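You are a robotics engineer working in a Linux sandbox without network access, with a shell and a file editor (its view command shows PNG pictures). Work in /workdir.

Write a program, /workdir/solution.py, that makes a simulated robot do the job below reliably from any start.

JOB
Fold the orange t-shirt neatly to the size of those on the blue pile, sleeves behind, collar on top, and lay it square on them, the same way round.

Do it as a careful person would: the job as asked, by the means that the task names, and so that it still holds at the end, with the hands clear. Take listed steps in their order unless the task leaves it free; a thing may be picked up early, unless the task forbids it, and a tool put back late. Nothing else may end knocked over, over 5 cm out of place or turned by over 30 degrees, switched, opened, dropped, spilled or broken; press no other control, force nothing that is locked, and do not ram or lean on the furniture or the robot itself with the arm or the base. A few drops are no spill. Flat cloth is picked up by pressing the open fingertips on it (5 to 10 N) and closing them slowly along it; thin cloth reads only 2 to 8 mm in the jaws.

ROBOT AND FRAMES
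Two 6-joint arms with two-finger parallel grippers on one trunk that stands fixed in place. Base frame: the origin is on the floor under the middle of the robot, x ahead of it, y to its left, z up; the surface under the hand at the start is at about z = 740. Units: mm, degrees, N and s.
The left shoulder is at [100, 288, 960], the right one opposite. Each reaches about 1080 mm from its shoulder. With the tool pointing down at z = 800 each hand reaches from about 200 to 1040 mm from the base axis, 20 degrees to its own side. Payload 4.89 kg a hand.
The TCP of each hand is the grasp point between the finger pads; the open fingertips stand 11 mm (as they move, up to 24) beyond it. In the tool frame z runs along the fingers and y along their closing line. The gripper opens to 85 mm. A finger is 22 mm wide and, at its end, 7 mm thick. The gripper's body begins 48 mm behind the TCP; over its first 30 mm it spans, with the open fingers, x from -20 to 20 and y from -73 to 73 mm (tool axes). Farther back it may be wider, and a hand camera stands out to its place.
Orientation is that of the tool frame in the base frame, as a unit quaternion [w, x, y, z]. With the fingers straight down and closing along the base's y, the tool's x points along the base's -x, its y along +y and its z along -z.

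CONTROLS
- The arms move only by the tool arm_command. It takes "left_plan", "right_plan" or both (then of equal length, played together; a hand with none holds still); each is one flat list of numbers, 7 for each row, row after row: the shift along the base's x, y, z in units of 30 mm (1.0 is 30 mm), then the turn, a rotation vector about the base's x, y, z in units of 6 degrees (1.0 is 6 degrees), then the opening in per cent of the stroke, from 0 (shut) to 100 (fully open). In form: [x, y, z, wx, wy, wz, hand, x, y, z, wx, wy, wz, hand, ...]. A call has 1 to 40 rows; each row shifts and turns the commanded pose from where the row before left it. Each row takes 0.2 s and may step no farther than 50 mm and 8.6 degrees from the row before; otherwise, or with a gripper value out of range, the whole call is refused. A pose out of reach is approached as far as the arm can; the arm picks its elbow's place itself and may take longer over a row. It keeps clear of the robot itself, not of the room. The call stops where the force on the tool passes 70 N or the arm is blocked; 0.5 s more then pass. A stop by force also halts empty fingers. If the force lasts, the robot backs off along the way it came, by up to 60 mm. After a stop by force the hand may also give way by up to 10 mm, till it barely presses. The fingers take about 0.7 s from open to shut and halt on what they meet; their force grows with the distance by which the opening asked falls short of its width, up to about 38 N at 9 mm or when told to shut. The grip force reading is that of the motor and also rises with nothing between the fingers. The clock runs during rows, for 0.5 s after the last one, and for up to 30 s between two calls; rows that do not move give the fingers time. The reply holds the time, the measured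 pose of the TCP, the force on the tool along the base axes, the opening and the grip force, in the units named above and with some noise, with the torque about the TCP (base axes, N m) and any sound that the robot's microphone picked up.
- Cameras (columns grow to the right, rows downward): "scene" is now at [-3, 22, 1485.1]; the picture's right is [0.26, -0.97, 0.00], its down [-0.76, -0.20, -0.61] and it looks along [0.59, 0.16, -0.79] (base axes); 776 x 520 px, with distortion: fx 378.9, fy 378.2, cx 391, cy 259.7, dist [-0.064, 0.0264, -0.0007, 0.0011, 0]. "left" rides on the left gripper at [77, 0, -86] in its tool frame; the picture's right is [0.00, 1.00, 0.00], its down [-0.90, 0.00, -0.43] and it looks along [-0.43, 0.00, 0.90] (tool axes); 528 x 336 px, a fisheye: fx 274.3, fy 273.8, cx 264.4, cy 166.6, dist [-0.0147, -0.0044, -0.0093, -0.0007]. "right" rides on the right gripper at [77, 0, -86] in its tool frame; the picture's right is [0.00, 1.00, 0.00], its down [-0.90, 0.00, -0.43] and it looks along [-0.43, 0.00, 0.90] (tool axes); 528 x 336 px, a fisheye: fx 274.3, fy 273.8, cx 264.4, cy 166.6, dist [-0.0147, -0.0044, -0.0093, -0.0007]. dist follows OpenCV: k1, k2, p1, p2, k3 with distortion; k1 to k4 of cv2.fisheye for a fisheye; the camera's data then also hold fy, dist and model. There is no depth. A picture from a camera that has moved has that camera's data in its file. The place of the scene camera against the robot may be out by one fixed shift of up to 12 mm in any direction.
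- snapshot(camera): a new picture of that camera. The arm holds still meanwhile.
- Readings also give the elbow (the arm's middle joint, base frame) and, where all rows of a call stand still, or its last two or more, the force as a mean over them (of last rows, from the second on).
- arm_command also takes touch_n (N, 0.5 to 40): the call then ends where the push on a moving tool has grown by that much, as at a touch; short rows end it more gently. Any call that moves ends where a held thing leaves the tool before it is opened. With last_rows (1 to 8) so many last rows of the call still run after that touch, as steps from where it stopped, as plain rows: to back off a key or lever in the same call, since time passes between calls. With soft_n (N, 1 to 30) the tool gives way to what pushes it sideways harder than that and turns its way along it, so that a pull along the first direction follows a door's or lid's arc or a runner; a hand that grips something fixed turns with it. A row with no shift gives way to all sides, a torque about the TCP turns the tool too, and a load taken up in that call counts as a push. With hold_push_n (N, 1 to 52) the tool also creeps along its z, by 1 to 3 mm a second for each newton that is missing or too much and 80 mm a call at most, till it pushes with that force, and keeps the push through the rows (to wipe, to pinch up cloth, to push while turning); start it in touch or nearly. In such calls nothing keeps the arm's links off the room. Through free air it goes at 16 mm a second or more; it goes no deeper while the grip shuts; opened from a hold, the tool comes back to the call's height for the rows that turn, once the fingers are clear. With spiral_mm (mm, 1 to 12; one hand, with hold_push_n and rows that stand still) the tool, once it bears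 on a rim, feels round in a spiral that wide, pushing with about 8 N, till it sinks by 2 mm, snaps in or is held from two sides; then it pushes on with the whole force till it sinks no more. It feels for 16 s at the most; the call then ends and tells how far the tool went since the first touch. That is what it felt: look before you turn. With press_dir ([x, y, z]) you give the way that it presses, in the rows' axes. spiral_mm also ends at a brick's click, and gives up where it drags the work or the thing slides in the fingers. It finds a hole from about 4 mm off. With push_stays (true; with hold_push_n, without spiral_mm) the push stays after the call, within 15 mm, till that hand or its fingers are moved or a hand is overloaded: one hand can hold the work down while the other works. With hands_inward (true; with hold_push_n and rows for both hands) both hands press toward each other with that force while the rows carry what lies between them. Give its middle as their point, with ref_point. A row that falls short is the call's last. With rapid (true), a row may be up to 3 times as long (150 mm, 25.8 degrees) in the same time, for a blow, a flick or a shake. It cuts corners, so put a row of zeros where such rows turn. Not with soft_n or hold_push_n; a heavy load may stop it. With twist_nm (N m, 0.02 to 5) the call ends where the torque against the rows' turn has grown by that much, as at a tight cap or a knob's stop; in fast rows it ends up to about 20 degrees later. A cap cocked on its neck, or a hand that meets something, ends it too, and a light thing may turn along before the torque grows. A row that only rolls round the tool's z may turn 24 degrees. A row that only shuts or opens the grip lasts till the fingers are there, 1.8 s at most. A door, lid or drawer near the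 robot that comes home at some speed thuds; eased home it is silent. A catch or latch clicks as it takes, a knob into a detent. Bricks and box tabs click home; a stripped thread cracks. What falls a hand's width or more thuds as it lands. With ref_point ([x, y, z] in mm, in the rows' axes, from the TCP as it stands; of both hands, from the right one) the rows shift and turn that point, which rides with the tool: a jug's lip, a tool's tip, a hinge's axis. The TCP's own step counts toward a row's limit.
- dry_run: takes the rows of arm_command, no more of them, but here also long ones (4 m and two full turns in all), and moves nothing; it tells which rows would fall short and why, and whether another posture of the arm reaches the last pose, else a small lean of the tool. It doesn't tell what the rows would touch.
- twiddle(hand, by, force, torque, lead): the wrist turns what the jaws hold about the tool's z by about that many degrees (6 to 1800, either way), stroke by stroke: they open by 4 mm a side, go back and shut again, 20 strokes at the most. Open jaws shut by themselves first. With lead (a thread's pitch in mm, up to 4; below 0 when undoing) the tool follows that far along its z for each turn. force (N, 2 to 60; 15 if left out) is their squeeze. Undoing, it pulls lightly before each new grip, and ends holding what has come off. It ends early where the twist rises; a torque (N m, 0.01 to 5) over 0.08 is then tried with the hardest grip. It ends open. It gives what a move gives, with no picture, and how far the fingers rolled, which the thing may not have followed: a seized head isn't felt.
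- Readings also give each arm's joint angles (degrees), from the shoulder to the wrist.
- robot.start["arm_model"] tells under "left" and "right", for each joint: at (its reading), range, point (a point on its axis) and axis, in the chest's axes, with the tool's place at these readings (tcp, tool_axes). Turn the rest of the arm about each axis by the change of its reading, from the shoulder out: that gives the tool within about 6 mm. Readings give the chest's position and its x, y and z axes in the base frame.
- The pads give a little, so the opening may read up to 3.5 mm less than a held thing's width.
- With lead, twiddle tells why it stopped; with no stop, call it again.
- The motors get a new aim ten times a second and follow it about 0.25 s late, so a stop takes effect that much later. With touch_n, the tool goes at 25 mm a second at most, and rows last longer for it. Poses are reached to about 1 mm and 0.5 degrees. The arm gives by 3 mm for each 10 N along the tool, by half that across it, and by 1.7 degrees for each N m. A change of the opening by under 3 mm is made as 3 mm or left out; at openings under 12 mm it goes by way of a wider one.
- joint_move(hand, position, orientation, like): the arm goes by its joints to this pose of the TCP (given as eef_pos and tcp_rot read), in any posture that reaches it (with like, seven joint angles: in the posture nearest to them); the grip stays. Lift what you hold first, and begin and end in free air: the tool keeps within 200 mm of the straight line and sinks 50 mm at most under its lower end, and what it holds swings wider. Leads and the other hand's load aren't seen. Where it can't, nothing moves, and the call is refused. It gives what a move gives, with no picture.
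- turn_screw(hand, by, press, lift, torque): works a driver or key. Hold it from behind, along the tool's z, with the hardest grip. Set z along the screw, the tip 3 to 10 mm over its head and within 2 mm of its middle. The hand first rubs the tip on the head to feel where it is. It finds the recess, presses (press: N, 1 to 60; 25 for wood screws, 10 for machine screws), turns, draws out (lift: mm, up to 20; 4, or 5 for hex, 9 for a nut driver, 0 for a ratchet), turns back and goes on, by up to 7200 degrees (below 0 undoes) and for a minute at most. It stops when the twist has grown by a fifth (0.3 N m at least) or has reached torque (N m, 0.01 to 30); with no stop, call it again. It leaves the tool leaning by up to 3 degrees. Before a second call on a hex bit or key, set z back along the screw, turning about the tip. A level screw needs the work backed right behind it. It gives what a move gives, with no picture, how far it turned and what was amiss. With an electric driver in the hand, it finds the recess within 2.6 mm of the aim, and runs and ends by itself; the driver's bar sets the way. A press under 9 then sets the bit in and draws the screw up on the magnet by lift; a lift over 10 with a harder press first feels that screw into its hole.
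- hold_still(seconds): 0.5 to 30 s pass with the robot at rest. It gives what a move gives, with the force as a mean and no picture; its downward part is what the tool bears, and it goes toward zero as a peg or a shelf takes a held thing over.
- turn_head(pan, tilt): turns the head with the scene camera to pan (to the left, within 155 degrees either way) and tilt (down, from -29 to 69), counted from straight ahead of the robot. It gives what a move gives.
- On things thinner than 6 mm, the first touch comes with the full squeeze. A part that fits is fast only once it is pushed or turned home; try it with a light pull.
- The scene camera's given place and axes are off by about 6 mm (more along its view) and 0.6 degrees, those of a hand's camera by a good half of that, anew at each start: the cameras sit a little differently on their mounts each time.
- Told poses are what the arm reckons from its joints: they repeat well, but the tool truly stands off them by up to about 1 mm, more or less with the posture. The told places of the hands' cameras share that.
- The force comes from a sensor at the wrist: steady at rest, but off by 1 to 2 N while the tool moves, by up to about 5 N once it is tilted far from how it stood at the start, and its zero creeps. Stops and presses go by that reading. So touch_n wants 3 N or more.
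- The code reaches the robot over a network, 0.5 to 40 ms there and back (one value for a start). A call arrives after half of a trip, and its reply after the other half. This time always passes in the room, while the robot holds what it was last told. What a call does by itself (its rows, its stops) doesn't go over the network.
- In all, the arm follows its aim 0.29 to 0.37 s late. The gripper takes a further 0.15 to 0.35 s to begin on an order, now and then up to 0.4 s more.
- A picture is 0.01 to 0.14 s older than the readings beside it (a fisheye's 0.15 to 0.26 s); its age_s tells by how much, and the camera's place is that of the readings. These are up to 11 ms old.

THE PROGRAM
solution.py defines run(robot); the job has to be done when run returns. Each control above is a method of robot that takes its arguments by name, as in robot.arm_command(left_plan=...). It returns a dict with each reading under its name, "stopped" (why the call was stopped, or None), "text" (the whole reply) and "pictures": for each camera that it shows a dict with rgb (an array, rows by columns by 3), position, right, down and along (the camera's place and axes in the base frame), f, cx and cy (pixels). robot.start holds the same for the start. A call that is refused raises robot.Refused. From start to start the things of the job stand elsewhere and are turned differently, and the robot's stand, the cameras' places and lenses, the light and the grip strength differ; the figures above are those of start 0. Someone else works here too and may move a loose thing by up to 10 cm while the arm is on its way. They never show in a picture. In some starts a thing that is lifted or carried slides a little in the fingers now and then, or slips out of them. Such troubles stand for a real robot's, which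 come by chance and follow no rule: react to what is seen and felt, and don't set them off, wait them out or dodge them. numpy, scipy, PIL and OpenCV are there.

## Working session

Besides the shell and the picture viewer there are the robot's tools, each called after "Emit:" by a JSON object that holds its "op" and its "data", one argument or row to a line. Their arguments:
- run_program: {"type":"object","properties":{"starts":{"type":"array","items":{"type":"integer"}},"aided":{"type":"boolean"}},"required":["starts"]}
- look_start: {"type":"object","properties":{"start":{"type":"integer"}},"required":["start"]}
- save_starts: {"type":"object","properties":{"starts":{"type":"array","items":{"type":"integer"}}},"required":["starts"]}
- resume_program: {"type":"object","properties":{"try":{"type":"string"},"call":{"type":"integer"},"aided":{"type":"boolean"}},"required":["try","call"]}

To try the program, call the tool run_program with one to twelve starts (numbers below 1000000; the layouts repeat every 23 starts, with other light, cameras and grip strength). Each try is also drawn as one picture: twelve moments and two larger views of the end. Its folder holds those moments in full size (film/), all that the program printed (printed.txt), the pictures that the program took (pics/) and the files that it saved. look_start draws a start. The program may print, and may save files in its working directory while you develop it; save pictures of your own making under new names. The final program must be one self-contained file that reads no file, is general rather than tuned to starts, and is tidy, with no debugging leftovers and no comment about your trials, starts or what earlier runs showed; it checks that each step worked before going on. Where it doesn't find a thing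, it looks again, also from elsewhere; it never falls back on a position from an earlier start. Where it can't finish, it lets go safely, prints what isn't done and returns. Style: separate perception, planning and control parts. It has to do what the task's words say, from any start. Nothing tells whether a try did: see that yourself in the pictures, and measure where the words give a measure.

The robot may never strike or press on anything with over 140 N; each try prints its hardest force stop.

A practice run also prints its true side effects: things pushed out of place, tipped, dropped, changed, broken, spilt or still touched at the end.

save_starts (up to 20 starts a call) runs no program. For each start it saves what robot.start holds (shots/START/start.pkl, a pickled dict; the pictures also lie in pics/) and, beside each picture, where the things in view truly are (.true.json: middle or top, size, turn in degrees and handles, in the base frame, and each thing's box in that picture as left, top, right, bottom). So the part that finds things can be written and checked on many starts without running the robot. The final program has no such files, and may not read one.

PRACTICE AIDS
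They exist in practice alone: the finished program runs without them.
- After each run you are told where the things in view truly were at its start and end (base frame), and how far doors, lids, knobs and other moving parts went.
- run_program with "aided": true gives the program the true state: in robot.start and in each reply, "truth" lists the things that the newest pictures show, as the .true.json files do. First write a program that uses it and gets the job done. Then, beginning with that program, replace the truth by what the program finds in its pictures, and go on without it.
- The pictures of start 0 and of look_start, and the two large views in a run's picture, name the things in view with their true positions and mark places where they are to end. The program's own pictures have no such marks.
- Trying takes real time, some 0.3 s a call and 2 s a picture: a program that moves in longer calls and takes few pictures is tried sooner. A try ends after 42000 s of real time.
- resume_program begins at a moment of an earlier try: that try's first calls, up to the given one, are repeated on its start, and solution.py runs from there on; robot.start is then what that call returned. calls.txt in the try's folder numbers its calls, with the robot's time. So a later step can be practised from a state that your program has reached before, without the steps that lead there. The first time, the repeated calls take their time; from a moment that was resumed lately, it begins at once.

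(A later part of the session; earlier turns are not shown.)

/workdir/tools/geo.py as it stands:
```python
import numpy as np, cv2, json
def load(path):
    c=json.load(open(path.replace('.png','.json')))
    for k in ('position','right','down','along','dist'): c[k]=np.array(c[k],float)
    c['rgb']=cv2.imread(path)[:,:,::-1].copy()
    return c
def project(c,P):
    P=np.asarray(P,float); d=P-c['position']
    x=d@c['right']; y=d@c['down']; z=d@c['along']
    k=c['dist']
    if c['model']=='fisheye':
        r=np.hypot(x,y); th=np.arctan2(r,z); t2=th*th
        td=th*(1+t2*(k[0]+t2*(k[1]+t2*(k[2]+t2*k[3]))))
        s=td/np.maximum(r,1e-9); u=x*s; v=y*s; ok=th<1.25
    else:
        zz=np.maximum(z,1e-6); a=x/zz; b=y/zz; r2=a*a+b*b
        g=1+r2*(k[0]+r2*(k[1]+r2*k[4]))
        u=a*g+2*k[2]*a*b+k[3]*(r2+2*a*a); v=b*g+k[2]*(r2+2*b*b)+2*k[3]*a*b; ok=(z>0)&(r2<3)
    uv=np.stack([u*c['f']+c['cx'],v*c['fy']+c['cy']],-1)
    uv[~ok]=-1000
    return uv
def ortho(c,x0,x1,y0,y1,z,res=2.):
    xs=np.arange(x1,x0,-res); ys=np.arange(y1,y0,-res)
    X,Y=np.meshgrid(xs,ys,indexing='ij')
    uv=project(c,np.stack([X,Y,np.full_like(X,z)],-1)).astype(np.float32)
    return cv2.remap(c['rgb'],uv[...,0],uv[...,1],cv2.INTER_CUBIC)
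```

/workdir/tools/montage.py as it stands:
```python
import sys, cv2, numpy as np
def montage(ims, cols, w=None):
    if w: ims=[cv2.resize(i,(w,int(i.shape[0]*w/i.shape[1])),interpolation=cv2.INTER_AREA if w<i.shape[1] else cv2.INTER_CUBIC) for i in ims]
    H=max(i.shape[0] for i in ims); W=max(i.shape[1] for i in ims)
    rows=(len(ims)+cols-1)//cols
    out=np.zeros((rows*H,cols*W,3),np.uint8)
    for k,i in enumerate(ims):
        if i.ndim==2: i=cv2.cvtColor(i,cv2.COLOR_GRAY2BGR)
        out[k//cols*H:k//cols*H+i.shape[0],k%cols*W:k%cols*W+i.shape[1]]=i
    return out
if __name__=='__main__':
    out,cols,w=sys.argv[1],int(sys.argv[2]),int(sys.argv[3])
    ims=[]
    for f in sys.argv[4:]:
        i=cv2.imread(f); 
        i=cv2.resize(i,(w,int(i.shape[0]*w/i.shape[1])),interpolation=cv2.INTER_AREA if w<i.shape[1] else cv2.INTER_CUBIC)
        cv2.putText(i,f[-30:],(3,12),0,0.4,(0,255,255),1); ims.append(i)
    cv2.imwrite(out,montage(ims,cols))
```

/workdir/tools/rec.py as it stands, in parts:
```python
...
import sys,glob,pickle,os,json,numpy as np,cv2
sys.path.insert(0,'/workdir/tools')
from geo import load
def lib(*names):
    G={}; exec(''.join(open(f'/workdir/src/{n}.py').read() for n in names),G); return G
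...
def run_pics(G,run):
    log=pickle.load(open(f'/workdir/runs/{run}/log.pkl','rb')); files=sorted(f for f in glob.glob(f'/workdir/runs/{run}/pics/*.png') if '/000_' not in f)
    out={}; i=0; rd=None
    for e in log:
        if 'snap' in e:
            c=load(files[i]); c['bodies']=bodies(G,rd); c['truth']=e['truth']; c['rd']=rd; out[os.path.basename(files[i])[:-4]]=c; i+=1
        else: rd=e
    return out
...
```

Emit:
{"op": "run_program", "data": {
  "starts": [92,93,94,95,96,97,98,99,100,101,102,103],
  "aided": true
}}

```text
start 92: the program ran to its end; ended at 4 s after 8 calls; force stops 0; side effects: none; picture: runs/013_start92/film.png
truly, at the start (base frame, mm): orange t-shirt middle [522.0, 150.0, 770.0], its own corners (two of the hem, then the upper outer ends) [[450.0, 184.0, 742.0], [506.0, 124.0, 745.0], [494.0, 68.0, 741.0], [485.0, 248.0, 741.0]], the middle of its top edge [615.0, 107.0, 749.0], 18% lying open; folded t-shirt middle [503.0, -134.0, 771.0], turned -64.0 degrees; folded t-shirt middle [505.0, -141.0, 750.0], turned -66.0 degrees
truly, at the end (base frame, mm): orange t-shirt middle [522.0, 150.0, 770.0], its own corners (two of the hem, then the upper outer ends) [[450.0, 184.0, 742.0], [506.0, 124.0, 745.0], [494.0, 68.0, 741.0], [485.0, 248.0, 741.0]], the middle of its top edge [615.0, 107.0, 749.0], 18% lying open; folded t-shirt middle [503.0, -134.0, 771.0], turned -64.0 degrees; folded t-shirt middle [505.0, -141.0, 750.0], turned -66.0 degrees
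     truth [[450,184,742],[506,124,745],[494,68,741],[485,248,741]] neck [615.0, 107.0, 749.0] top 828.0
#1 run t1.1 W2  | [559,514,1084] F[-0.1,-0.1,-0.1] w85.1 | [556,-71,1007] F[0.0,0.1,0.2] w85.1
#2 run t2.8 W5  | [655,330,1160] F[-1.0,-0.4,0.5] w85.1 | [655,-330,1160] F[-0.1,-0.3,0.3] w85.1
#6 run t4.3 W13  | [557,180,1040] F[0.0,0.3,0.5] w85.1 | [538,-154,1040] F[0.3,-0.1,0.1] w85.1

start 93: the program ran to its end; ended at 4 s after 8 calls; force stops 0; side effects: none; picture: runs/013_start93/film.png
truly, at the start (base frame, mm): orange t-shirt middle [720.0, 133.0, 770.0], its own corners (two of the hem, then the upper outer ends) [[640.0, 142.0, 742.0], [712.0, 103.0, 745.0], [719.0, 46.0, 741.0], [653.0, 213.0, 741.0]], the middle of its top edge [821.0, 122.0, 749.0], 18% lying open; folded t-shirt middle [660.0, -137.0, 771.0], turned -71.0 degrees; folded t-shirt middle [662.0, -139.0, 750.0], turned -74.0 degrees
truly, at the end (base frame, mm): orange t-shirt middle [720.0, 133.0, 770.0], its own corners (two of the hem, then the upper outer ends) [[640.0, 142.0, 742.0], [712.0, 103.0, 745.0], [719.0, 46.0, 741.0], [653.0, 213.0, 741.0]], the middle of its top edge [821.0, 122.0, 749.0], 18% lying open; folded t-shirt middle [660.0, -137.0, 771.0], turned -71.0 degrees; folded t-shirt middle [662.0, -139.0, 750.0], turned -74.0 degrees
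     truth [[640,142,742],[712,103,745],[719,46,741],[653,213,741]] neck [821.0, 122.0, 749.0] top 828.0
#1 run t1.2 W2  | [605,509,1038] F[0.0,0.0,-0.1] w85.2 | [543,-140,1076] F[-0.2,0.0,0.1] w85.2
#2 run t2.6 W4  | [655,329,1159] F[-0.4,0.5,0.4] w85.2 | [655,-331,1159] F[0.3,0.5,-0.3] w85.2
#6 run t4.1 W10  | [755,164,1040] F[-0.8,-0.4,0.0] w85.2 | [695,-156,1040] F[-0.5,0.7,-0.2] w85.2

start 94: the program ran to its end; ended at 4 s after 8 calls; force stops 0; side effects: none; picture: runs/013_start94/film.png
truly, at the start (base frame, mm): orange t-shirt middle [762.0, -20.0, 770.0], its own corners (two of the hem, then the upper outer ends) [[682.0, -29.0, 742.0], [762.0, -51.0, 745.0], [782.0, -104.0, 741.0], [678.0, 43.0, 741.0]], the middle of its top edge [863.0, -7.0, 749.0], 18% lying open; folded t-shirt middle [819.0, -331.0, 771.0], turned -64.0 degrees; folded t-shirt middle [821.0, -339.0, 750.0], turned -67.0 degrees
truly, at the end (base frame, mm): orange t-shirt middle [762.0, -20.0, 770.0], its own corners (two of the hem, then the upper outer ends) [[682.0, -29.0, 742.0], [762.0, -51.0, 745.0], [782.0, -104.0, 741.0], [678.0, 43.0, 741.0]], the middle of its top edge [863.0, -7.0, 749.0], 18% lying open; folded t-shirt middle [819.0, -331.0, 771.0], turned -64.0 degrees; folded t-shirt middle [821.0, -339.0, 750.0], turned -67.0 degrees
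     truth [[682,-29,742],[762,-51,745],[782,-104,741],[678,43,741]] neck [863.0, -7.0, 749.0] top 828.0
#1 run t1.2 W1  | [691,308,979] F[-0.1,-0.2,-0.1] w85.1 | [607,-226,1032] F[0.1,-0.1,0.0] w85.1
#2 run t2.4 W3  | [655,330,1160] F[-0.2,0.4,-0.1] w85.1 | [655,-330,1160] F[0.7,0.5,0.0] w85.1
#6 run t4.4 W12  | [797,9,1041] F[-0.2,-0.2,0.0] w85.1 | [853,-351,1041] F[0.3,-0.1,0.3] w85.1

start 95: the program ran to its end; ended at 5 s after 8 calls; force stops 0; side effects: none; picture: runs/013_start95/film.png
truly, at the start (base frame, mm): orange t-shirt middle [596.0, 302.0, 770.0], its own corners (two of the hem, then the upper outer ends) [[522.0, 333.0, 742.0], [581.0, 275.0, 745.0], [572.0, 218.0, 741.0], [554.0, 398.0, 741.0]], the middle of its top edge [691.0, 263.0, 749.0], 18% lying open; folded t-shirt middle [650.0, -67.0, 771.0], turned -71.0 degrees; folded t-shirt middle [653.0, -69.0, 750.0], turned -74.0 degrees
truly, at the end (base frame, mm): orange t-shirt middle [596.0, 302.0, 770.0], its own corners (two of the hem, then the upper outer ends) [[522.0, 333.0, 742.0], [581.0, 275.0, 745.0], [572.0, 218.0, 741.0], [554.0, 398.0, 741.0]], the middle of its top edge [691.0, 263.0, 749.0], 18% lying open; folded t-shirt middle [650.0, -67.0, 771.0], turned -71.0 degrees; folded t-shirt middle [653.0, -69.0, 750.0], turned -74.0 degrees
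     truth [[522,333,742],[581,275,745],[572,218,741],[554,398,741]] neck [691.0, 263.0, 749.0] top 828.0
#1 run t1.3 W3  | [560,566,990] F[0.1,0.0,0.0] w85.3 | [560,12,983] F[-0.1,0.2,-0.1] w85.3
#2 run t3.0 W6  | [655,330,1160] F[-0.1,-0.7,0.3] w85.3 | [655,-330,1160] F[0.1,0.7,0.2] w85.3
#6 run t4.7 W13  | [631,332,1040] F[0.5,-0.5,0.1] w85.3 | [686,-87,1040] F[-0.2,-0.3,0.5] w85.3

start 96: the program ran to its end; ended at 5 s after 8 calls; force stops 0; side effects: none; picture: runs/013_start96/film.png
truly, at the start (base frame, mm): orange t-shirt middle [778.0, -47.0, 770.0], its own corners (two of the hem, then the upper outer ends) [[699.0, -37.0, 742.0], [771.0, -77.0, 745.0], [777.0, -134.0, 741.0], [712.0, 34.0, 741.0]], the middle of its top edge [880.0, -59.0, 749.0], 18% lying open; folded t-shirt middle [853.0, -417.0, 771.0], turned -111.0 degrees; folded t-shirt middle [848.0, -421.0, 750.0], turned -114.0 degrees
truly, at the end (base frame, mm): orange t-shirt middle [778.0, -47.0, 770.0], its own corners (two of the hem, then the upper outer ends) [[699.0, -37.0, 742.0], [771.0, -77.0, 745.0], [777.0, -134.0, 741.0], [712.0, 34.0, 741.0]], the middle of its top edge [880.0, -59.0, 749.0], 18% lying open; folded t-shirt middle [853.0, -417.0, 771.0], turned -111.0 degrees; folded t-shirt middle [848.0, -421.0, 750.0], turned -114.0 degrees
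     truth [[699,-37,742],[771,-77,745],[777,-134,741],[712,34,741]] neck [880.0, -59.0, 749.0] top 828.0
#1 run t1.1 W2  | [602,226,994] F[0.1,0.1,0.3] w85.1 | [691,-328,1004] F[-0.2,0.0,-0.1] w85.1
#2 run t3.2 W5  | [656,331,1160] F[0.7,-0.9,-0.7] w85.1 | [654,-330,1160] F[0.2,0.5,0.0] w85.1
#6 run t5.1 W12  | [812,-17,1040] F[0.9,0.1,-0.8] w85.1 | [889,-437,1040] F[0.4,-0.1,-0.2] w85.1

start 97: the program ran to its end; ended at 4 s after 8 calls; force stops 0; side effects: none; picture: runs/013_start97/film.png
truly, at the start (base frame, mm): orange t-shirt middle [620.0, 49.0, 770.0], its own corners (two of the hem, then the upper outer ends) [[550.0, 91.0, 742.0], [601.0, 25.0, 745.0], [584.0, -30.0, 741.0], [591.0, 150.0, 741.0]], the middle of its top edge [708.0, -2.0, 749.0], 18% lying open; folded t-shirt middle [562.0, -233.0, 771.0], turned -105.0 degrees; folded t-shirt middle [558.0, -244.0, 750.0], turned -107.0 degrees
truly, at the end (base frame, mm): orange t-shirt middle [620.0, 49.0, 770.0], its own corners (two of the hem, then the upper outer ends) [[550.0, 91.0, 742.0], [601.0, 25.0, 745.0], [584.0, -30.0, 741.0], [591.0, 150.0, 741.0]], the middle of its top edge [708.0, -2.0, 749.0], 18% lying open; folded t-shirt middle [562.0, -233.0, 771.0], turned -105.0 degrees; folded t-shirt middle [558.0, -244.0, 750.0], turned -107.0 degrees
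     truth [[550,91,742],[601,25,745],[584,-30,741],[591,150,741]] neck [708.0, -2.0, 749.0] top 828.0
#1 run t1.1 W1  | [605,382,1071] F[-0.3,0.0,0.1] w85.3 | [545,-134,1035] F[0.2,-0.3,-0.4] w85.3
#2 run t2.7 W4  | [655,330,1159] F[0.3,-0.1,0.2] w85.3 | [655,-330,1160] F[-0.7,-0.4,0.9] w85.3
#6 run t4.2 W13  | [655,79,1040] F[0.0,0.4,0.9] w85.3 | [597,-253,1040] F[-0.2,-0.4,1.0] w85.3

start 98: the program ran to its end; ended at 5 s after 8 calls; force stops 0; side effects: none; picture: runs/013_start98/film.png
truly, at the start (base frame, mm): orange t-shirt middle [678.0, -61.0, 770.0], its own corners (two of the hem, then the upper outer ends) [[612.0, -15.0, 742.0], [657.0, -84.0, 745.0], [636.0, -137.0, 741.0], [657.0, 42.0, 741.0]], the middle of its top edge [762.0, -119.0, 749.0], 18% lying open; folded t-shirt middle [649.0, -326.0, 771.0], turned -92.0 degrees; folded t-shirt middle [646.0, -337.0, 750.0], turned -94.0 degrees
truly, at the end (base frame, mm): orange t-shirt middle [678.0, -61.0, 770.0], its own corners (two of the hem, then the upper outer ends) [[612.0, -15.0, 742.0], [657.0, -84.0, 745.0], [636.0, -137.0, 741.0], [657.0, 42.0, 741.0]], the middle of its top edge [762.0, -119.0, 749.0], 18% lying open; folded t-shirt middle [649.0, -326.0, 771.0], turned -92.0 degrees; folded t-shirt middle [646.0, -337.0, 750.0], turned -94.0 degrees
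     truth [[612,-15,742],[657,-84,745],[636,-137,741],[657,42,741]] neck [762.0, -119.0, 749.0] top 828.0
#1 run t1.1 W2  | [579,133,1018] F[0.0,0.0,0.2] w85.1 | [610,-387,1065] F[-0.3,0.4,-0.2] w85.1
#2 run t2.7 W3  | [655,330,1160] F[0.8,-0.6,-0.1] w85.1 | [655,-330,1160] F[-0.5,0.4,-0.3] w85.1
#6 run t4.6 W12  | [713,-31,1040] F[0.9,0.0,0.2] w85.1 | [683,-347,1041] F[-0.4,0.8,-0.7] w85.1

start 99: the program ran to its end; ended at 5 s after 8 calls; force stops 0; side effects: none; picture: runs/013_start99/film.png
truly, at the start (base frame, mm): orange t-shirt middle [820.0, -34.0, 770.0], its own corners (two of the hem, then the upper outer ends) [[899.0, -47.0, 742.0], [828.0, -4.0, 745.0], [823.0, 52.0, 741.0], [883.0, -117.0, 741.0]], the middle of its top edge [719.0, -19.0, 749.0], 18% lying open; folded t-shirt middle [719.0, 351.0, 771.0], turned 89.0 degrees; folded t-shirt middle [722.0, 361.0, 750.0], turned 86.0 degrees
truly, at the end (base frame, mm): orange t-shirt middle [820.0, -34.0, 770.0], its own corners (two of the hem, then the upper outer ends) [[899.0, -47.0, 742.0], [828.0, -4.0, 745.0], [823.0, 52.0, 741.0], [883.0, -117.0, 741.0]], the middle of its top edge [719.0, -19.0, 749.0], 18% lying open; folded t-shirt middle [719.0, 351.0, 771.0], turned 89.0 degrees; folded t-shirt middle [722.0, 361.0, 750.0], turned 86.0 degrees
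     truth [[899,-47,742],[828,-4,745],[823,52,741],[883,-117,741]] neck [719.0, -19.0, 749.0] top 828.0
#1 run t1.1 W2  | [530,184,1077] F[-0.2,0.1,0.0] w85.1 | [668,-231,1038] F[0.0,0.0,0.1] w85.1
#2 run t2.4 W4  | [655,330,1160] F[0.7,-0.7,-0.1] w85.1 | [655,-330,1160] F[0.7,-0.6,0.1] w85.1
#6 run t4.9 W11  | [754,372,1040] F[1.3,0.0,-0.3] w85.1 | [856,-65,1040] F[-0.3,0.5,0.0] w85.1

start 100: the program ran to its end; ended at 4 s after 8 calls; force stops 0; side effects: none; picture: runs/013_start100/film.png
truly, at the start (base frame, mm): orange t-shirt middle [794.0, -61.0, 770.0], its own corners (two of the hem, then the upper outer ends) [[875.0, -66.0, 742.0], [800.0, -31.0, 745.0], [789.0, 25.0, 741.0], [867.0, -137.0, 741.0]], the middle of its top edge [693.0, -57.0, 749.0], 18% lying open; folded t-shirt middle [787.0, 313.0, 771.0], turned 89.0 degrees; folded t-shirt middle [789.0, 322.0, 750.0], turned 87.0 degrees
truly, at the end (base frame, mm): orange t-shirt middle [794.0, -61.0, 770.0], its own corners (two of the hem, then the upper outer ends) [[875.0, -66.0, 742.0], [800.0, -31.0, 745.0], [789.0, 25.0, 741.0], [867.0, -137.0, 741.0]], the middle of its top edge [693.0, -57.0, 749.0], 18% lying open; folded t-shirt middle [787.0, 313.0, 771.0], turned 89.0 degrees; folded t-shirt middle [789.0, 322.0, 750.0], turned 87.0 degrees
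     truth [[875,-66,742],[800,-31,745],[789,25,741],[867,-137,741]] neck [693.0, -57.0, 749.0] top 828.0
#1 run t1.1 W2  | [603,170,1074] F[-0.1,0.1,-0.1] w85.0 | [627,-354,996] F[0.1,0.0,0.0] w85.0
#2 run t2.5 W3  | [655,330,1160] F[-1.1,-0.4,0.2] w85.0 | [655,-330,1160] F[-0.5,-0.7,-0.4] w85.0
#6 run t4.1 W10  | [822,333,1040] F[-0.5,-0.6,0.1] w85.0 | [829,-91,1040] F[0.3,0.0,-0.5] w85.0

start 101: the program ran to its end; ended at 4 s after 8 calls; force stops 0; side effects: none; picture: runs/013_start101/film.png
truly, at the start (base frame, mm): orange t-shirt middle [784.0, -37.0, 770.0], its own corners (two of the hem, then the upper outer ends) [[721.0, 13.0, 742.0], [762.0, -59.0, 745.0], [738.0, -110.0, 741.0], [769.0, 67.0, 741.0]], the middle of its top edge [864.0, -99.0, 749.0], 18% lying open; folded t-shirt middle [716.0, -324.0, 771.0], turned -90.0 degrees; folded t-shirt middle [714.0, -333.0, 750.0], turned -93.0 degrees
truly, at the end (base frame, mm): orange t-shirt middle [784.0, -37.0, 770.0], its own corners (two of the hem, then the upper outer ends) [[721.0, 13.0, 742.0], [762.0, -59.0, 745.0], [738.0, -110.0, 741.0], [769.0, 67.0, 741.0]], the middle of its top edge [864.0, -99.0, 749.0], 18% lying open; folded t-shirt middle [716.0, -324.0, 771.0], turned -90.0 degrees; folded t-shirt middle [714.0, -333.0, 750.0], turned -93.0 degrees
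     truth [[721,13,742],[762,-59,745],[738,-110,741],[769,67,741]] neck [864.0, -99.0, 749.0] top 828.0
#1 run t1.1 W1  | [639,235,1065] F[0.1,-0.1,-0.1] w85.3 | [655,-345,1002] F[-0.1,0.2,0.1] w85.3
#2 run t2.5 W4  | [655,329,1160] F[-0.1,-0.5,0.3] w85.3 | [655,-330,1159] F[0.0,0.3,0.0] w85.3
#6 run t4.4 W11  | [819,-7,1039] F[-0.4,0.3,0.2] w85.3 | [752,-344,1041] F[0.2,0.0,0.5] w85.3

start 102: the program ran to its end; ended at 4 s after 8 calls; force stops 0; side effects: none; picture: runs/013_start102/film.png
truly, at the start (base frame, mm): orange t-shirt middle [762.0, -168.0, 770.0], its own corners (two of the hem, then the upper outer ends) [[835.0, -201.0, 742.0], [777.0, -142.0, 745.0], [787.0, -86.0, 741.0], [802.0, -265.0, 741.0]], the middle of its top edge [668.0, -128.0, 749.0], 18% lying open; folded t-shirt middle [744.0, 140.0, 771.0], turned 118.0 degrees; folded t-shirt middle [742.0, 147.0, 750.0], turned 116.0 degrees
truly, at the end (base frame, mm): orange t-shirt middle [762.0, -168.0, 770.0], its own corners (two of the hem, then the upper outer ends) [[835.0, -201.0, 742.0], [777.0, -142.0, 745.0], [787.0, -86.0, 741.0], [802.0, -265.0, 741.0]], the middle of its top edge [668.0, -128.0, 749.0], 18% lying open; folded t-shirt middle [744.0, 140.0, 771.0], turned 118.0 degrees; folded t-shirt middle [742.0, 147.0, 750.0], turned 116.0 degrees
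     truth [[835,-201,742],[777,-142,745],[787,-86,741],[802,-265,741]] neck [668.0, -128.0, 749.0] top 828.0
#1 run t1.1 W1  | [549,112,1052] F[-0.2,-0.1,0.3] w85.3 | [523,-472,1072] F[-0.1,0.2,-0.1] w85.3
#2 run t2.6 W4  | [655,331,1159] F[0.6,0.2,0.1] w85.3 | [655,-330,1159] F[-0.2,0.5,0.1] w85.3
#6 run t4.3 W11  | [778,159,1041] F[0.5,0.2,0.3] w85.3 | [796,-198,1041] F[-0.4,0.6,-0.2] w85.3

start 103: the program ran to its end; ended at 4 s after 8 calls; force stops 0; side effects: none; picture: runs/013_start103/film.png
truly, at the start (base frame, mm): orange t-shirt middle [662.0, 57.0, 770.0], its own corners (two of the hem, then the upper outer ends) [[591.0, 93.0, 742.0], [645.0, 31.0, 745.0], [633.0, -24.0, 741.0], [627.0, 156.0, 741.0]], the middle of its top edge [754.0, 12.0, 749.0], 18% lying open; folded t-shirt middle [717.0, -384.0, 771.0], turned -87.0 degrees; folded t-shirt middle [717.0, -391.0, 750.0], turned -90.0 degrees
truly, at the end (base frame, mm): orange t-shirt middle [662.0, 57.0, 770.0], its own corners (two of the hem, then the upper outer ends) [[591.0, 93.0, 742.0], [645.0, 31.0, 745.0], [633.0, -24.0, 741.0], [627.0, 156.0, 741.0]], the middle of its top edge [754.0, 12.0, 749.0], 18% lying open; folded t-shirt middle [717.0, -384.0, 771.0], turned -87.0 degrees; folded t-shirt middle [717.0, -391.0, 750.0], turned -90.0 degrees
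     truth [[591,93,742],[645,31,745],[633,-24,741],[627,156,741]] neck [754.0, 12.0, 749.0] top 828.0
#1 run t1.1 W1  | [568,262,990] F[-0.1,0.1,0.2] w85.1 | [533,-173,1074] F[0.5,-0.1,-0.3] w85.1
#2 run t2.6 W4  | [655,330,1160] F[-0.3,0.5,0.5] w85.1 | [654,-330,1160] F[0.6,-0.2,0.6] w85.1
#6 run t4.3 W12  | [697,87,1040] F[0.3,0.3,0.0] w85.1 | [753,-404,1040] F[1.1,0.5,0.2] w85.1
```

Emit:
{"op": "run_program", "data": {
  "starts": [104,105,106,107,108,109,110,111,112,113,114],
  "aided": true
}}

```text
start 104: the program ran to its end; ended at 5 s after 8 calls; force stops 0; side effects: none; picture: runs/014_start104/film.png
truly, at the start (base frame, mm): orange t-shirt middle [512.0, 288.0, 770.0], its own corners (two of the hem, then the upper outer ends) [[450.0, 340.0, 742.0], [490.0, 267.0, 745.0], [465.0, 216.0, 741.0], [499.0, 393.0, 741.0]], the middle of its top edge [591.0, 224.0, 749.0], 18% lying open; folded t-shirt middle [523.0, -186.0, 771.0], turned -75.0 degrees; folded t-shirt middle [526.0, -187.0, 750.0], turned -77.0 degrees
truly, at the end (base frame, mm): orange t-shirt middle [512.0, 288.0, 770.0], its own corners (two of the hem, then the upper outer ends) [[450.0, 340.0, 742.0], [490.0, 267.0, 745.0], [465.0, 216.0, 741.0], [499.0, 393.0, 741.0]], the middle of its top edge [591.0, 224.0, 749.0], 18% lying open; folded t-shirt middle [523.0, -186.0, 771.0], turned -75.0 degrees; folded t-shirt middle [526.0, -187.0, 750.0], turned -77.0 degrees
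     truth [[450,340,742],[490,267,745],[465,216,741],[499,393,741]] neck [591.0, 224.0, 749.0] top 828.0
#1 run t1.3 W3  | [464,487,1059] F[-0.1,0.0,-0.1] w85.2 | [555,79,993] F[-0.1,-0.2,0.0] w85.2
#2 run t3.2 W7  | [655,330,1159] F[-0.6,-0.3,-0.2] w85.2 | [655,-331,1160] F[0.4,0.7,0.2] w85.2
#6 run t4.8 W17  | [546,318,1041] F[-0.4,0.1,0.7] w85.2 | [558,-205,1040] F[-0.1,0.7,0.7] w85.2

start 105: the program ran to its end; ended at 6 s after 8 calls; force stops 0; side effects: none; picture: runs/014_start105/film.png
truly, at the start (base frame, mm): orange t-shirt middle [591.0, -59.0, 770.0], its own corners (two of the hem, then the upper outer ends) [[513.0, -41.0, 742.0], [581.0, -88.0, 745.0], [582.0, -145.0, 741.0], [533.0, 29.0, 741.0]], the middle of its top edge [691.0, -80.0, 749.0], 18% lying open; folded t-shirt middle [720.0, -325.0, 771.0], turned -92.0 degrees; folded t-shirt middle [718.0, -335.0, 750.0], turned -94.0 degrees
truly, at the end (base frame, mm): orange t-shirt middle [591.0, -59.0, 770.0], its own corners (two of the hem, then the upper outer ends) [[513.0, -41.0, 742.0], [581.0, -88.0, 745.0], [582.0, -145.0, 741.0], [533.0, 29.0, 741.0]], the middle of its top edge [691.0, -80.0, 749.0], 18% lying open; folded t-shirt middle [720.0, -325.0, 771.0], turned -92.0 degrees; folded t-shirt middle [718.0, -335.0, 750.0], turned -94.0 degrees
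     truth [[513,-41,742],[581,-88,745],[582,-145,741],[533,29,741]] neck [691.0, -80.0, 749.0] top 828.0
#1 run t1.1 W2  | [645,221,1014] F[-0.2,-0.2,-0.1] w85.3 | [528,-189,1074] F[0.0,0.3,0.1] w85.3
#2 run t3.2 W7  | [654,330,1160] F[-0.1,-0.1,0.7] w85.3 | [656,-329,1160] F[-0.5,-1.1,0.1] w85.3
#6 run t5.8 W18  | [627,-29,1040] F[-0.3,0.1,0.1] w85.3 | [754,-346,1041] F[-0.3,0.3,0.0] w85.3

start 106: the program ran to its end; ended at 4 s after 8 calls; force stops 0; side effects: none; picture: runs/014_start106/film.png
truly, at the start (base frame, mm): orange t-shirt middle [565.0, 37.0, 770.0], its own corners (two of the hem, then the upper outer ends) [[489.0, 61.0, 742.0], [553.0, 9.0, 745.0], [549.0, -48.0, 741.0], [515.0, 129.0, 741.0]], the middle of its top edge [663.0, 7.0, 749.0], 18% lying open; folded t-shirt middle [588.0, -324.0, 771.0], turned -72.0 degrees; folded t-shirt middle [590.0, -326.0, 750.0], turned -75.0 degrees
truly, at the end (base frame, mm): orange t-shirt middle [565.0, 37.0, 770.0], its own corners (two of the hem, then the upper outer ends) [[489.0, 61.0, 742.0], [553.0, 9.0, 745.0], [549.0, -48.0, 741.0], [515.0, 129.0, 741.0]], the middle of its top edge [663.0, 7.0, 749.0], 18% lying open; folded t-shirt middle [588.0, -324.0, 771.0], turned -72.0 degrees; folded t-shirt middle [590.0, -326.0, 750.0], turned -75.0 degrees
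     truth [[489,61,742],[553,9,745],[549,-48,741],[515,129,741]] neck [663.0, 7.0, 749.0] top 828.0
#1 run t1.1 W2  | [668,288,1049] F[-0.3,-0.1,-0.1] w85.2 | [605,-277,1054] F[0.2,0.0,-0.2] w85.2
#2 run t2.4 W5  | [655,330,1160] F[0.7,-0.4,-0.3] w85.2 | [655,-330,1160] F[-0.4,1.7,0.6] w85.2
#6 run t4.0 W12  | [600,66,1040] F[0.5,0.2,0.0] w85.2 | [622,-344,1041] F[0.0,0.9,0.6] w85.2

start 107: the program ran to its end; ended at 5 s after 8 calls; force stops 0; side effects: none; picture: runs/014_start107/film.png
truly, at the start (base frame, mm): orange t-shirt middle [472.0, -108.0, 770.0], its own corners (two of the hem, then the upper outer ends) [[391.0, -103.0, 742.0], [466.0, -138.0, 745.0], [476.0, -194.0, 741.0], [400.0, -31.0, 741.0]], the middle of its top edge [573.0, -113.0, 749.0], 18% lying open; folded t-shirt middle [522.0, -469.0, 771.0], turned -96.0 degrees; folded t-shirt middle [519.0, -482.0, 750.0], turned -98.0 degrees
truly, at the end (base frame, mm): orange t-shirt middle [472.0, -108.0, 770.0], its own corners (two of the hem, then the upper outer ends) [[391.0, -103.0, 742.0], [466.0, -138.0, 745.0], [476.0, -194.0, 741.0], [400.0, -31.0, 741.0]], the middle of its top edge [573.0, -113.0, 749.0], 18% lying open; folded t-shirt middle [522.0, -469.0, 771.0], turned -96.0 degrees; folded t-shirt middle [519.0, -482.0, 750.0], turned -98.0 degrees
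     truth [[391,-103,742],[466,-138,745],[476,-194,741],[400,-31,741]] neck [573.0, -113.0, 749.0] top 828.0
#1 run t1.2 W2  | [539,152,1020] F[0.4,0.1,-0.2] w85.3 | [683,-412,1055] F[-0.1,0.0,-0.1] w85.3
#2 run t2.7 W5  | [655,330,1160] F[-0.3,0.5,-0.7] w85.3 | [655,-330,1159] F[-0.4,-0.1,0.7] w85.3
#6 run t4.6 W14  | [507,-78,1039] F[0.7,0.7,-1.2] w85.3 | [557,-489,1041] F[-0.4,0.3,0.8] w85.3

start 108: the program ran to its end; ended at 5 s after 8 calls; force stops 0; side effects: none; picture: runs/014_start108/film.png
truly, at the start (base frame, mm): orange t-shirt middle [527.0, 16.0, 770.0], its own corners (two of the hem, then the upper outer ends) [[446.0, 17.0, 742.0], [522.0, -15.0, 745.0], [535.0, -70.0, 741.0], [452.0, 90.0, 741.0]], the middle of its top edge [629.0, 15.0, 749.0], 17% lying open; folded t-shirt middle [592.0, -249.0, 771.0], turned -118.0 degrees; folded t-shirt middle [586.0, -250.0, 750.0], turned -120.0 degrees
truly, at the end (base frame, mm): orange t-shirt middle [527.0, 16.0, 770.0], its own corners (two of the hem, then the upper outer ends) [[446.0, 17.0, 742.0], [522.0, -15.0, 745.0], [535.0, -70.0, 741.0], [452.0, 90.0, 741.0]], the middle of its top edge [629.0, 15.0, 749.0], 17% lying open; folded t-shirt middle [592.0, -249.0, 771.0], turned -118.0 degrees; folded t-shirt middle [586.0, -250.0, 750.0], turned -120.0 degrees
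     truth [[446,17,742],[522,-15,745],[535,-70,741],[452,90,741]] neck [629.0, 15.0, 749.0] top 828.0
#1 run t1.2 W2  | [576,371,1024] F[-0.1,-0.3,-0.1] w85.2 | [543,-136,1078] F[-0.2,0.1,-0.1] w85.2
#2 run t2.8 W5  | [655,330,1160] F[0.3,-0.2,0.2] w85.2 | [655,-330,1160] F[-0.7,-0.2,0.5] w85.2
#6 run t4.4 W14  | [562,45,1040] F[0.0,0.1,0.1] w85.2 | [627,-269,1040] F[0.0,-0.4,0.8] w85.2

start 109: the program ran to its end; ended at 4 s after 8 calls; force stops 0; side effects: none; picture: runs/014_start109/film.png
truly, at the start (base frame, mm): orange t-shirt middle [599.0, 117.0, 770.0], its own corners (two of the hem, then the upper outer ends) [[530.0, 159.0, 742.0], [580.0, 93.0, 745.0], [563.0, 39.0, 741.0], [571.0, 219.0, 741.0]], the middle of its top edge [686.0, 66.0, 749.0], 18% lying open; folded t-shirt middle [607.0, -240.0, 771.0], turned -101.0 degrees; folded t-shirt middle [603.0, -254.0, 750.0], turned -103.0 degrees
truly, at the end (base frame, mm): orange t-shirt middle [599.0, 117.0, 770.0], its own corners (two of the hem, then the upper outer ends) [[530.0, 159.0, 742.0], [580.0, 93.0, 745.0], [563.0, 39.0, 741.0], [571.0, 219.0, 741.0]], the middle of its top edge [686.0, 66.0, 749.0], 18% lying open; folded t-shirt middle [607.0, -240.0, 771.0], turned -101.0 degrees; folded t-shirt middle [603.0, -254.0, 750.0], turned -103.0 degrees
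     truth [[530,159,742],[580,93,745],[563,39,741],[571,219,741]] neck [686.0, 66.0, 749.0] top 828.0
#1 run t1.1 W3  | [599,373,1074] F[-0.3,0.2,0.0] w85.1 | [526,-192,1049] F[0.0,-0.1,0.1] w85.1
#2 run t2.8 W8  | [655,330,1159] F[-0.4,0.5,-0.2] w85.1 | [655,-330,1160] F[0.5,0.3,-0.2] w85.1
#6 run t4.2 W17  | [634,147,1041] F[0.4,0.5,-0.3] w85.1 | [642,-260,1041] F[0.3,1.1,0.7] w85.1

start 110: the program ran to its end; ended at 4 s after 8 calls; force stops 0; side effects: none; picture: runs/014_start110/film.png
truly, at the start (base frame, mm): orange t-shirt middle [814.0, 19.0, 770.0], its own corners (two of the hem, then the upper outer ends) [[892.0, 2.0, 742.0], [824.0, 48.0, 745.0], [822.0, 105.0, 741.0], [873.0, -68.0, 741.0]], the middle of its top edge [714.0, 39.0, 749.0], 18% lying open; folded t-shirt middle [815.0, 337.0, 771.0], turned 85.0 degrees; folded t-shirt middle [818.0, 350.0, 750.0], turned 83.0 degrees
truly, at the end (base frame, mm): orange t-shirt middle [814.0, 19.0, 770.0], its own corners (two of the hem, then the upper outer ends) [[892.0, 2.0, 742.0], [824.0, 48.0, 745.0], [822.0, 105.0, 741.0], [873.0, -68.0, 741.0]], the middle of its top edge [714.0, 39.0, 749.0], 18% lying open; folded t-shirt middle [815.0, 337.0, 771.0], turned 85.0 degrees; folded t-shirt middle [818.0, 350.0, 750.0], turned 83.0 degrees
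     truth [[892,2,742],[824,48,745],[822,105,741],[873,-68,741]] neck [714.0, 39.0, 749.0] top 828.0
#1 run t1.1 W3  | [668,342,992] F[0.1,0.0,0.1] w85.0 | [523,-204,983] F[-0.1,-0.2,0.1] w85.0
#2 run t2.5 W7  | [655,330,1160] F[0.6,-1.1,0.2] w85.0 | [655,-331,1160] F[-1.1,-0.3,-0.4] w85.0
#6 run t4.4 W17  | [850,357,1040] F[-0.3,-0.3,0.1] w85.0 | [849,-11,1041] F[-0.8,-0.7,0.7] w85.0

start 111: the program ran to its end; ended at 4 s after 8 calls; force stops 0; side effects: none; picture: runs/014_start111/film.png
truly, at the start (base frame, mm): orange t-shirt middle [843.0, 155.0, 770.0], its own corners (two of the hem, then the upper outer ends) [[777.0, 202.0, 742.0], [822.0, 132.0, 745.0], [801.0, 79.0, 741.0], [822.0, 258.0, 741.0]], the middle of its top edge [926.0, 97.0, 749.0], 18% lying open; folded t-shirt middle [838.0, -280.0, 771.0], turned -89.0 degrees
truly, at the end (base frame, mm): orange t-shirt middle [843.0, 155.0, 770.0], its own corners (two of the hem, then the upper outer ends) [[777.0, 202.0, 742.0], [822.0, 132.0, 745.0], [801.0, 79.0, 741.0], [822.0, 258.0, 741.0]], the middle of its top edge [926.0, 97.0, 749.0], 18% lying open; folded t-shirt middle [838.0, -280.0, 771.0], turned -89.0 degrees; folded t-shirt middle [836.0, -288.0, 750.0], turned -92.0 degrees
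     truth [[777,202,742],[822,132,745],[801,79,741],[822,258,741]] neck [926.0, 97.0, 749.0] top 828.0
#1 run t1.2 W3  | [549,271,1065] F[0.1,0.1,-0.2] w85.3 | [530,-184,1044] F[0.0,0.2,-0.1] w85.3
#2 run t2.7 W6  | [654,330,1160] F[-1.0,0.3,0.0] w85.3 | [655,-330,1160] F[-0.5,-0.3,-0.3] w85.3
#6 run t4.2 W14  | [879,185,1040] F[0.3,-1.1,-0.1] w85.3 | [873,-300,1040] F[-0.4,0.0,0.2] w85.3

start 112: the program ran to its end; ended at 4 s after 8 calls; force stops 0; side effects: none; picture: runs/014_start112/film.png
truly, at the start (base frame, mm): orange t-shirt middle [757.0, 75.0, 770.0], its own corners (two of the hem, then the upper outer ends) [[830.0, 42.0, 742.0], [772.0, 102.0, 745.0], [783.0, 158.0, 741.0], [796.0, -22.0, 741.0]], the middle of its top edge [663.0, 116.0, 749.0], 18% lying open; folded t-shirt middle [699.0, 477.0, 771.0], turned 107.0 degrees; folded t-shirt middle [697.0, 479.0, 750.0], turned 104.0 degrees
truly, at the end (base frame, mm): orange t-shirt middle [757.0, 75.0, 770.0], its own corners (two of the hem, then the upper outer ends) [[830.0, 42.0, 742.0], [772.0, 102.0, 745.0], [783.0, 158.0, 741.0], [796.0, -22.0, 741.0]], the middle of its top edge [663.0, 116.0, 749.0], 18% lying open; folded t-shirt middle [699.0, 477.0, 771.0], turned 107.0 degrees; folded t-shirt middle [697.0, 479.0, 750.0], turned 104.0 degrees
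     truth [[830,42,742],[772,102,745],[783,158,741],[796,-22,741]] neck [663.0, 116.0, 749.0] top 828.0
#1 run t1.1 W3  | [650,280,1077] F[-0.2,0.1,-0.2] w85.1 | [578,-146,1074] F[-0.1,-0.1,0.1] w85.1
#2 run t2.6 W6  | [655,330,1159] F[-0.4,0.5,-0.4] w85.1 | [655,-330,1159] F[-0.8,-0.3,-0.7] w85.1
#6 run t4.3 W15  | [734,498,1040] F[-0.5,-0.1,0.1] w85.1 | [791,46,1040] F[0.5,-0.5,0.0] w85.1

start 113: the program crashed; ended at 0 s after 0 calls; force stops 0; side effects: none; picture: runs/014_start113/film.png
truly, at the start (base frame, mm): orange t-shirt middle [808.0, 15.0, 770.0], its own corners (two of the hem, then the upper outer ends) [[888.0, 6.0, 742.0], [815.0, 45.0, 745.0], [808.0, 101.0, 741.0], [876.0, -65.0, 741.0]], the middle of its top edge [707.0, 25.0, 749.0], 18% lying open
truly, at the end (base frame, mm): orange t-shirt middle [808.0, 15.0, 770.0], its own corners (two of the hem, then the upper outer ends) [[888.0, 6.0, 742.0], [815.0, 45.0, 745.0], [808.0, 101.0, 741.0], [876.0, -65.0, 741.0]], the middle of its top edge [707.0, 25.0, 749.0], 18% lying open
     truth [[888,6,742],[815,45,745],[808,101,741],[876,-65,741]] neck [707.0, 25.0, 749.0] top 828.0
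Traceback (most recent call last):
  File "solution.py", line 498, in run
    A = Logged(robot); A.rept(); pile = pile_frame(A); c = np.array(A.things['shirt']['centre'][:2])
                                        ~~~~~~~~~~^^^
  File "solution.py", line 496, in pile_frame
    p = A.things['pile']; return Frame(p['centre'], p['yaw'] - 90)
        ~~~~~~~~^^^^^^^^
KeyError: 'pile'

start 114: the program ran to its end; ended at 5 s after 8 calls; force stops 0; side effects: none; picture: runs/014_start114/film.png
truly, at the start (base frame, mm): orange t-shirt middle [827.0, 212.0, 770.0], its own corners (two of the hem, then the upper outer ends) [[764.0, 263.0, 742.0], [805.0, 190.0, 745.0], [781.0, 139.0, 741.0], [813.0, 316.0, 741.0]], the middle of its top edge [907.0, 149.0, 749.0], 18% lying open; folded t-shirt middle [775.0, -296.0, 771.0], turned -112.0 degrees; folded t-shirt middle [770.0, -300.0, 750.0], turned -115.0 degrees
truly, at the end (base frame, mm): orange t-shirt middle [827.0, 212.0, 770.0], its own corners (two of the hem, then the upper outer ends) [[764.0, 263.0, 742.0], [805.0, 190.0, 745.0], [781.0, 139.0, 741.0], [813.0, 316.0, 741.0]], the middle of its top edge [907.0, 149.0, 749.0], 18% lying open; folded t-shirt middle [775.0, -296.0, 771.0], turned -112.0 degrees; folded t-shirt middle [770.0, -300.0, 750.0], turned -115.0 degrees
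     truth [[764,263,742],[805,190,745],[781,139,741],[813,316,741]] neck [907.0, 149.0, 749.0] top 828.0
#1 run t1.2 W3  | [584,436,1070] F[0.0,0.0,-0.1] w85.1 | [542,-143,979] F[0.3,-0.2,-0.1] w85.1
#2 run t2.8 W7  | [654,330,1160] F[-0.6,-0.4,0.4] w85.1 | [655,-330,1160] F[-0.3,0.8,-0.1] w85.1
#6 run t4.5 W16  | [862,241,1040] F[-0.2,-0.7,-0.3] w85.1 | [810,-316,1040] F[-0.8,0.6,0.7] w85.1
```

```bash
cd /workdir; cat > tools/surv.py <<'E'
import sys,glob,numpy as np,cv2,pickle
sys.path.insert(0,'/workdir/tools')
from rec import *
from montage import montage
def surveys(G):
    out={}
    for r in sorted(glob.glob('/workdir/runs/01[34]_start*')):
        n=int(r.split('start')[1])
        if n==113: continue
        out[n%23]=list(run_pics(G,r.split('/')[-1]).values())
    return dict(sorted(out.items()))
def mosaic(v):
    W=np.array([l[2] for l in v.layers]); C=np.array([l[0] for l in v.layers]); k=W.argmax(0)
    im=np.take_along_axis(C,k[None,...,None],0)[0]*(W.max(0)>0)[...,None]
    return im[...,::-1].astype(np.uint8).copy()
if __name__=='__main__':
    G=lib('p0_head','p1_see','p2_kin'); ims=[]
    for n,p in surveys(G).items():
        v=G['TopView'](p[:3],(100,1500,-1000,1000),judge=lambda c,w:(c[...,0]*0,c[...,0]*0+1),height=0,cell=5)
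        im=mosaic(v)[::-1,::-1].copy(); cv2.putText(im,str(n),(4,16),0,.6,(0,255,255)); ims.append(im)
    cv2.imwrite('/workdir/view/a.png',montage(ims,4))
E
python tools/surv.py
```

```text
(no output)
```

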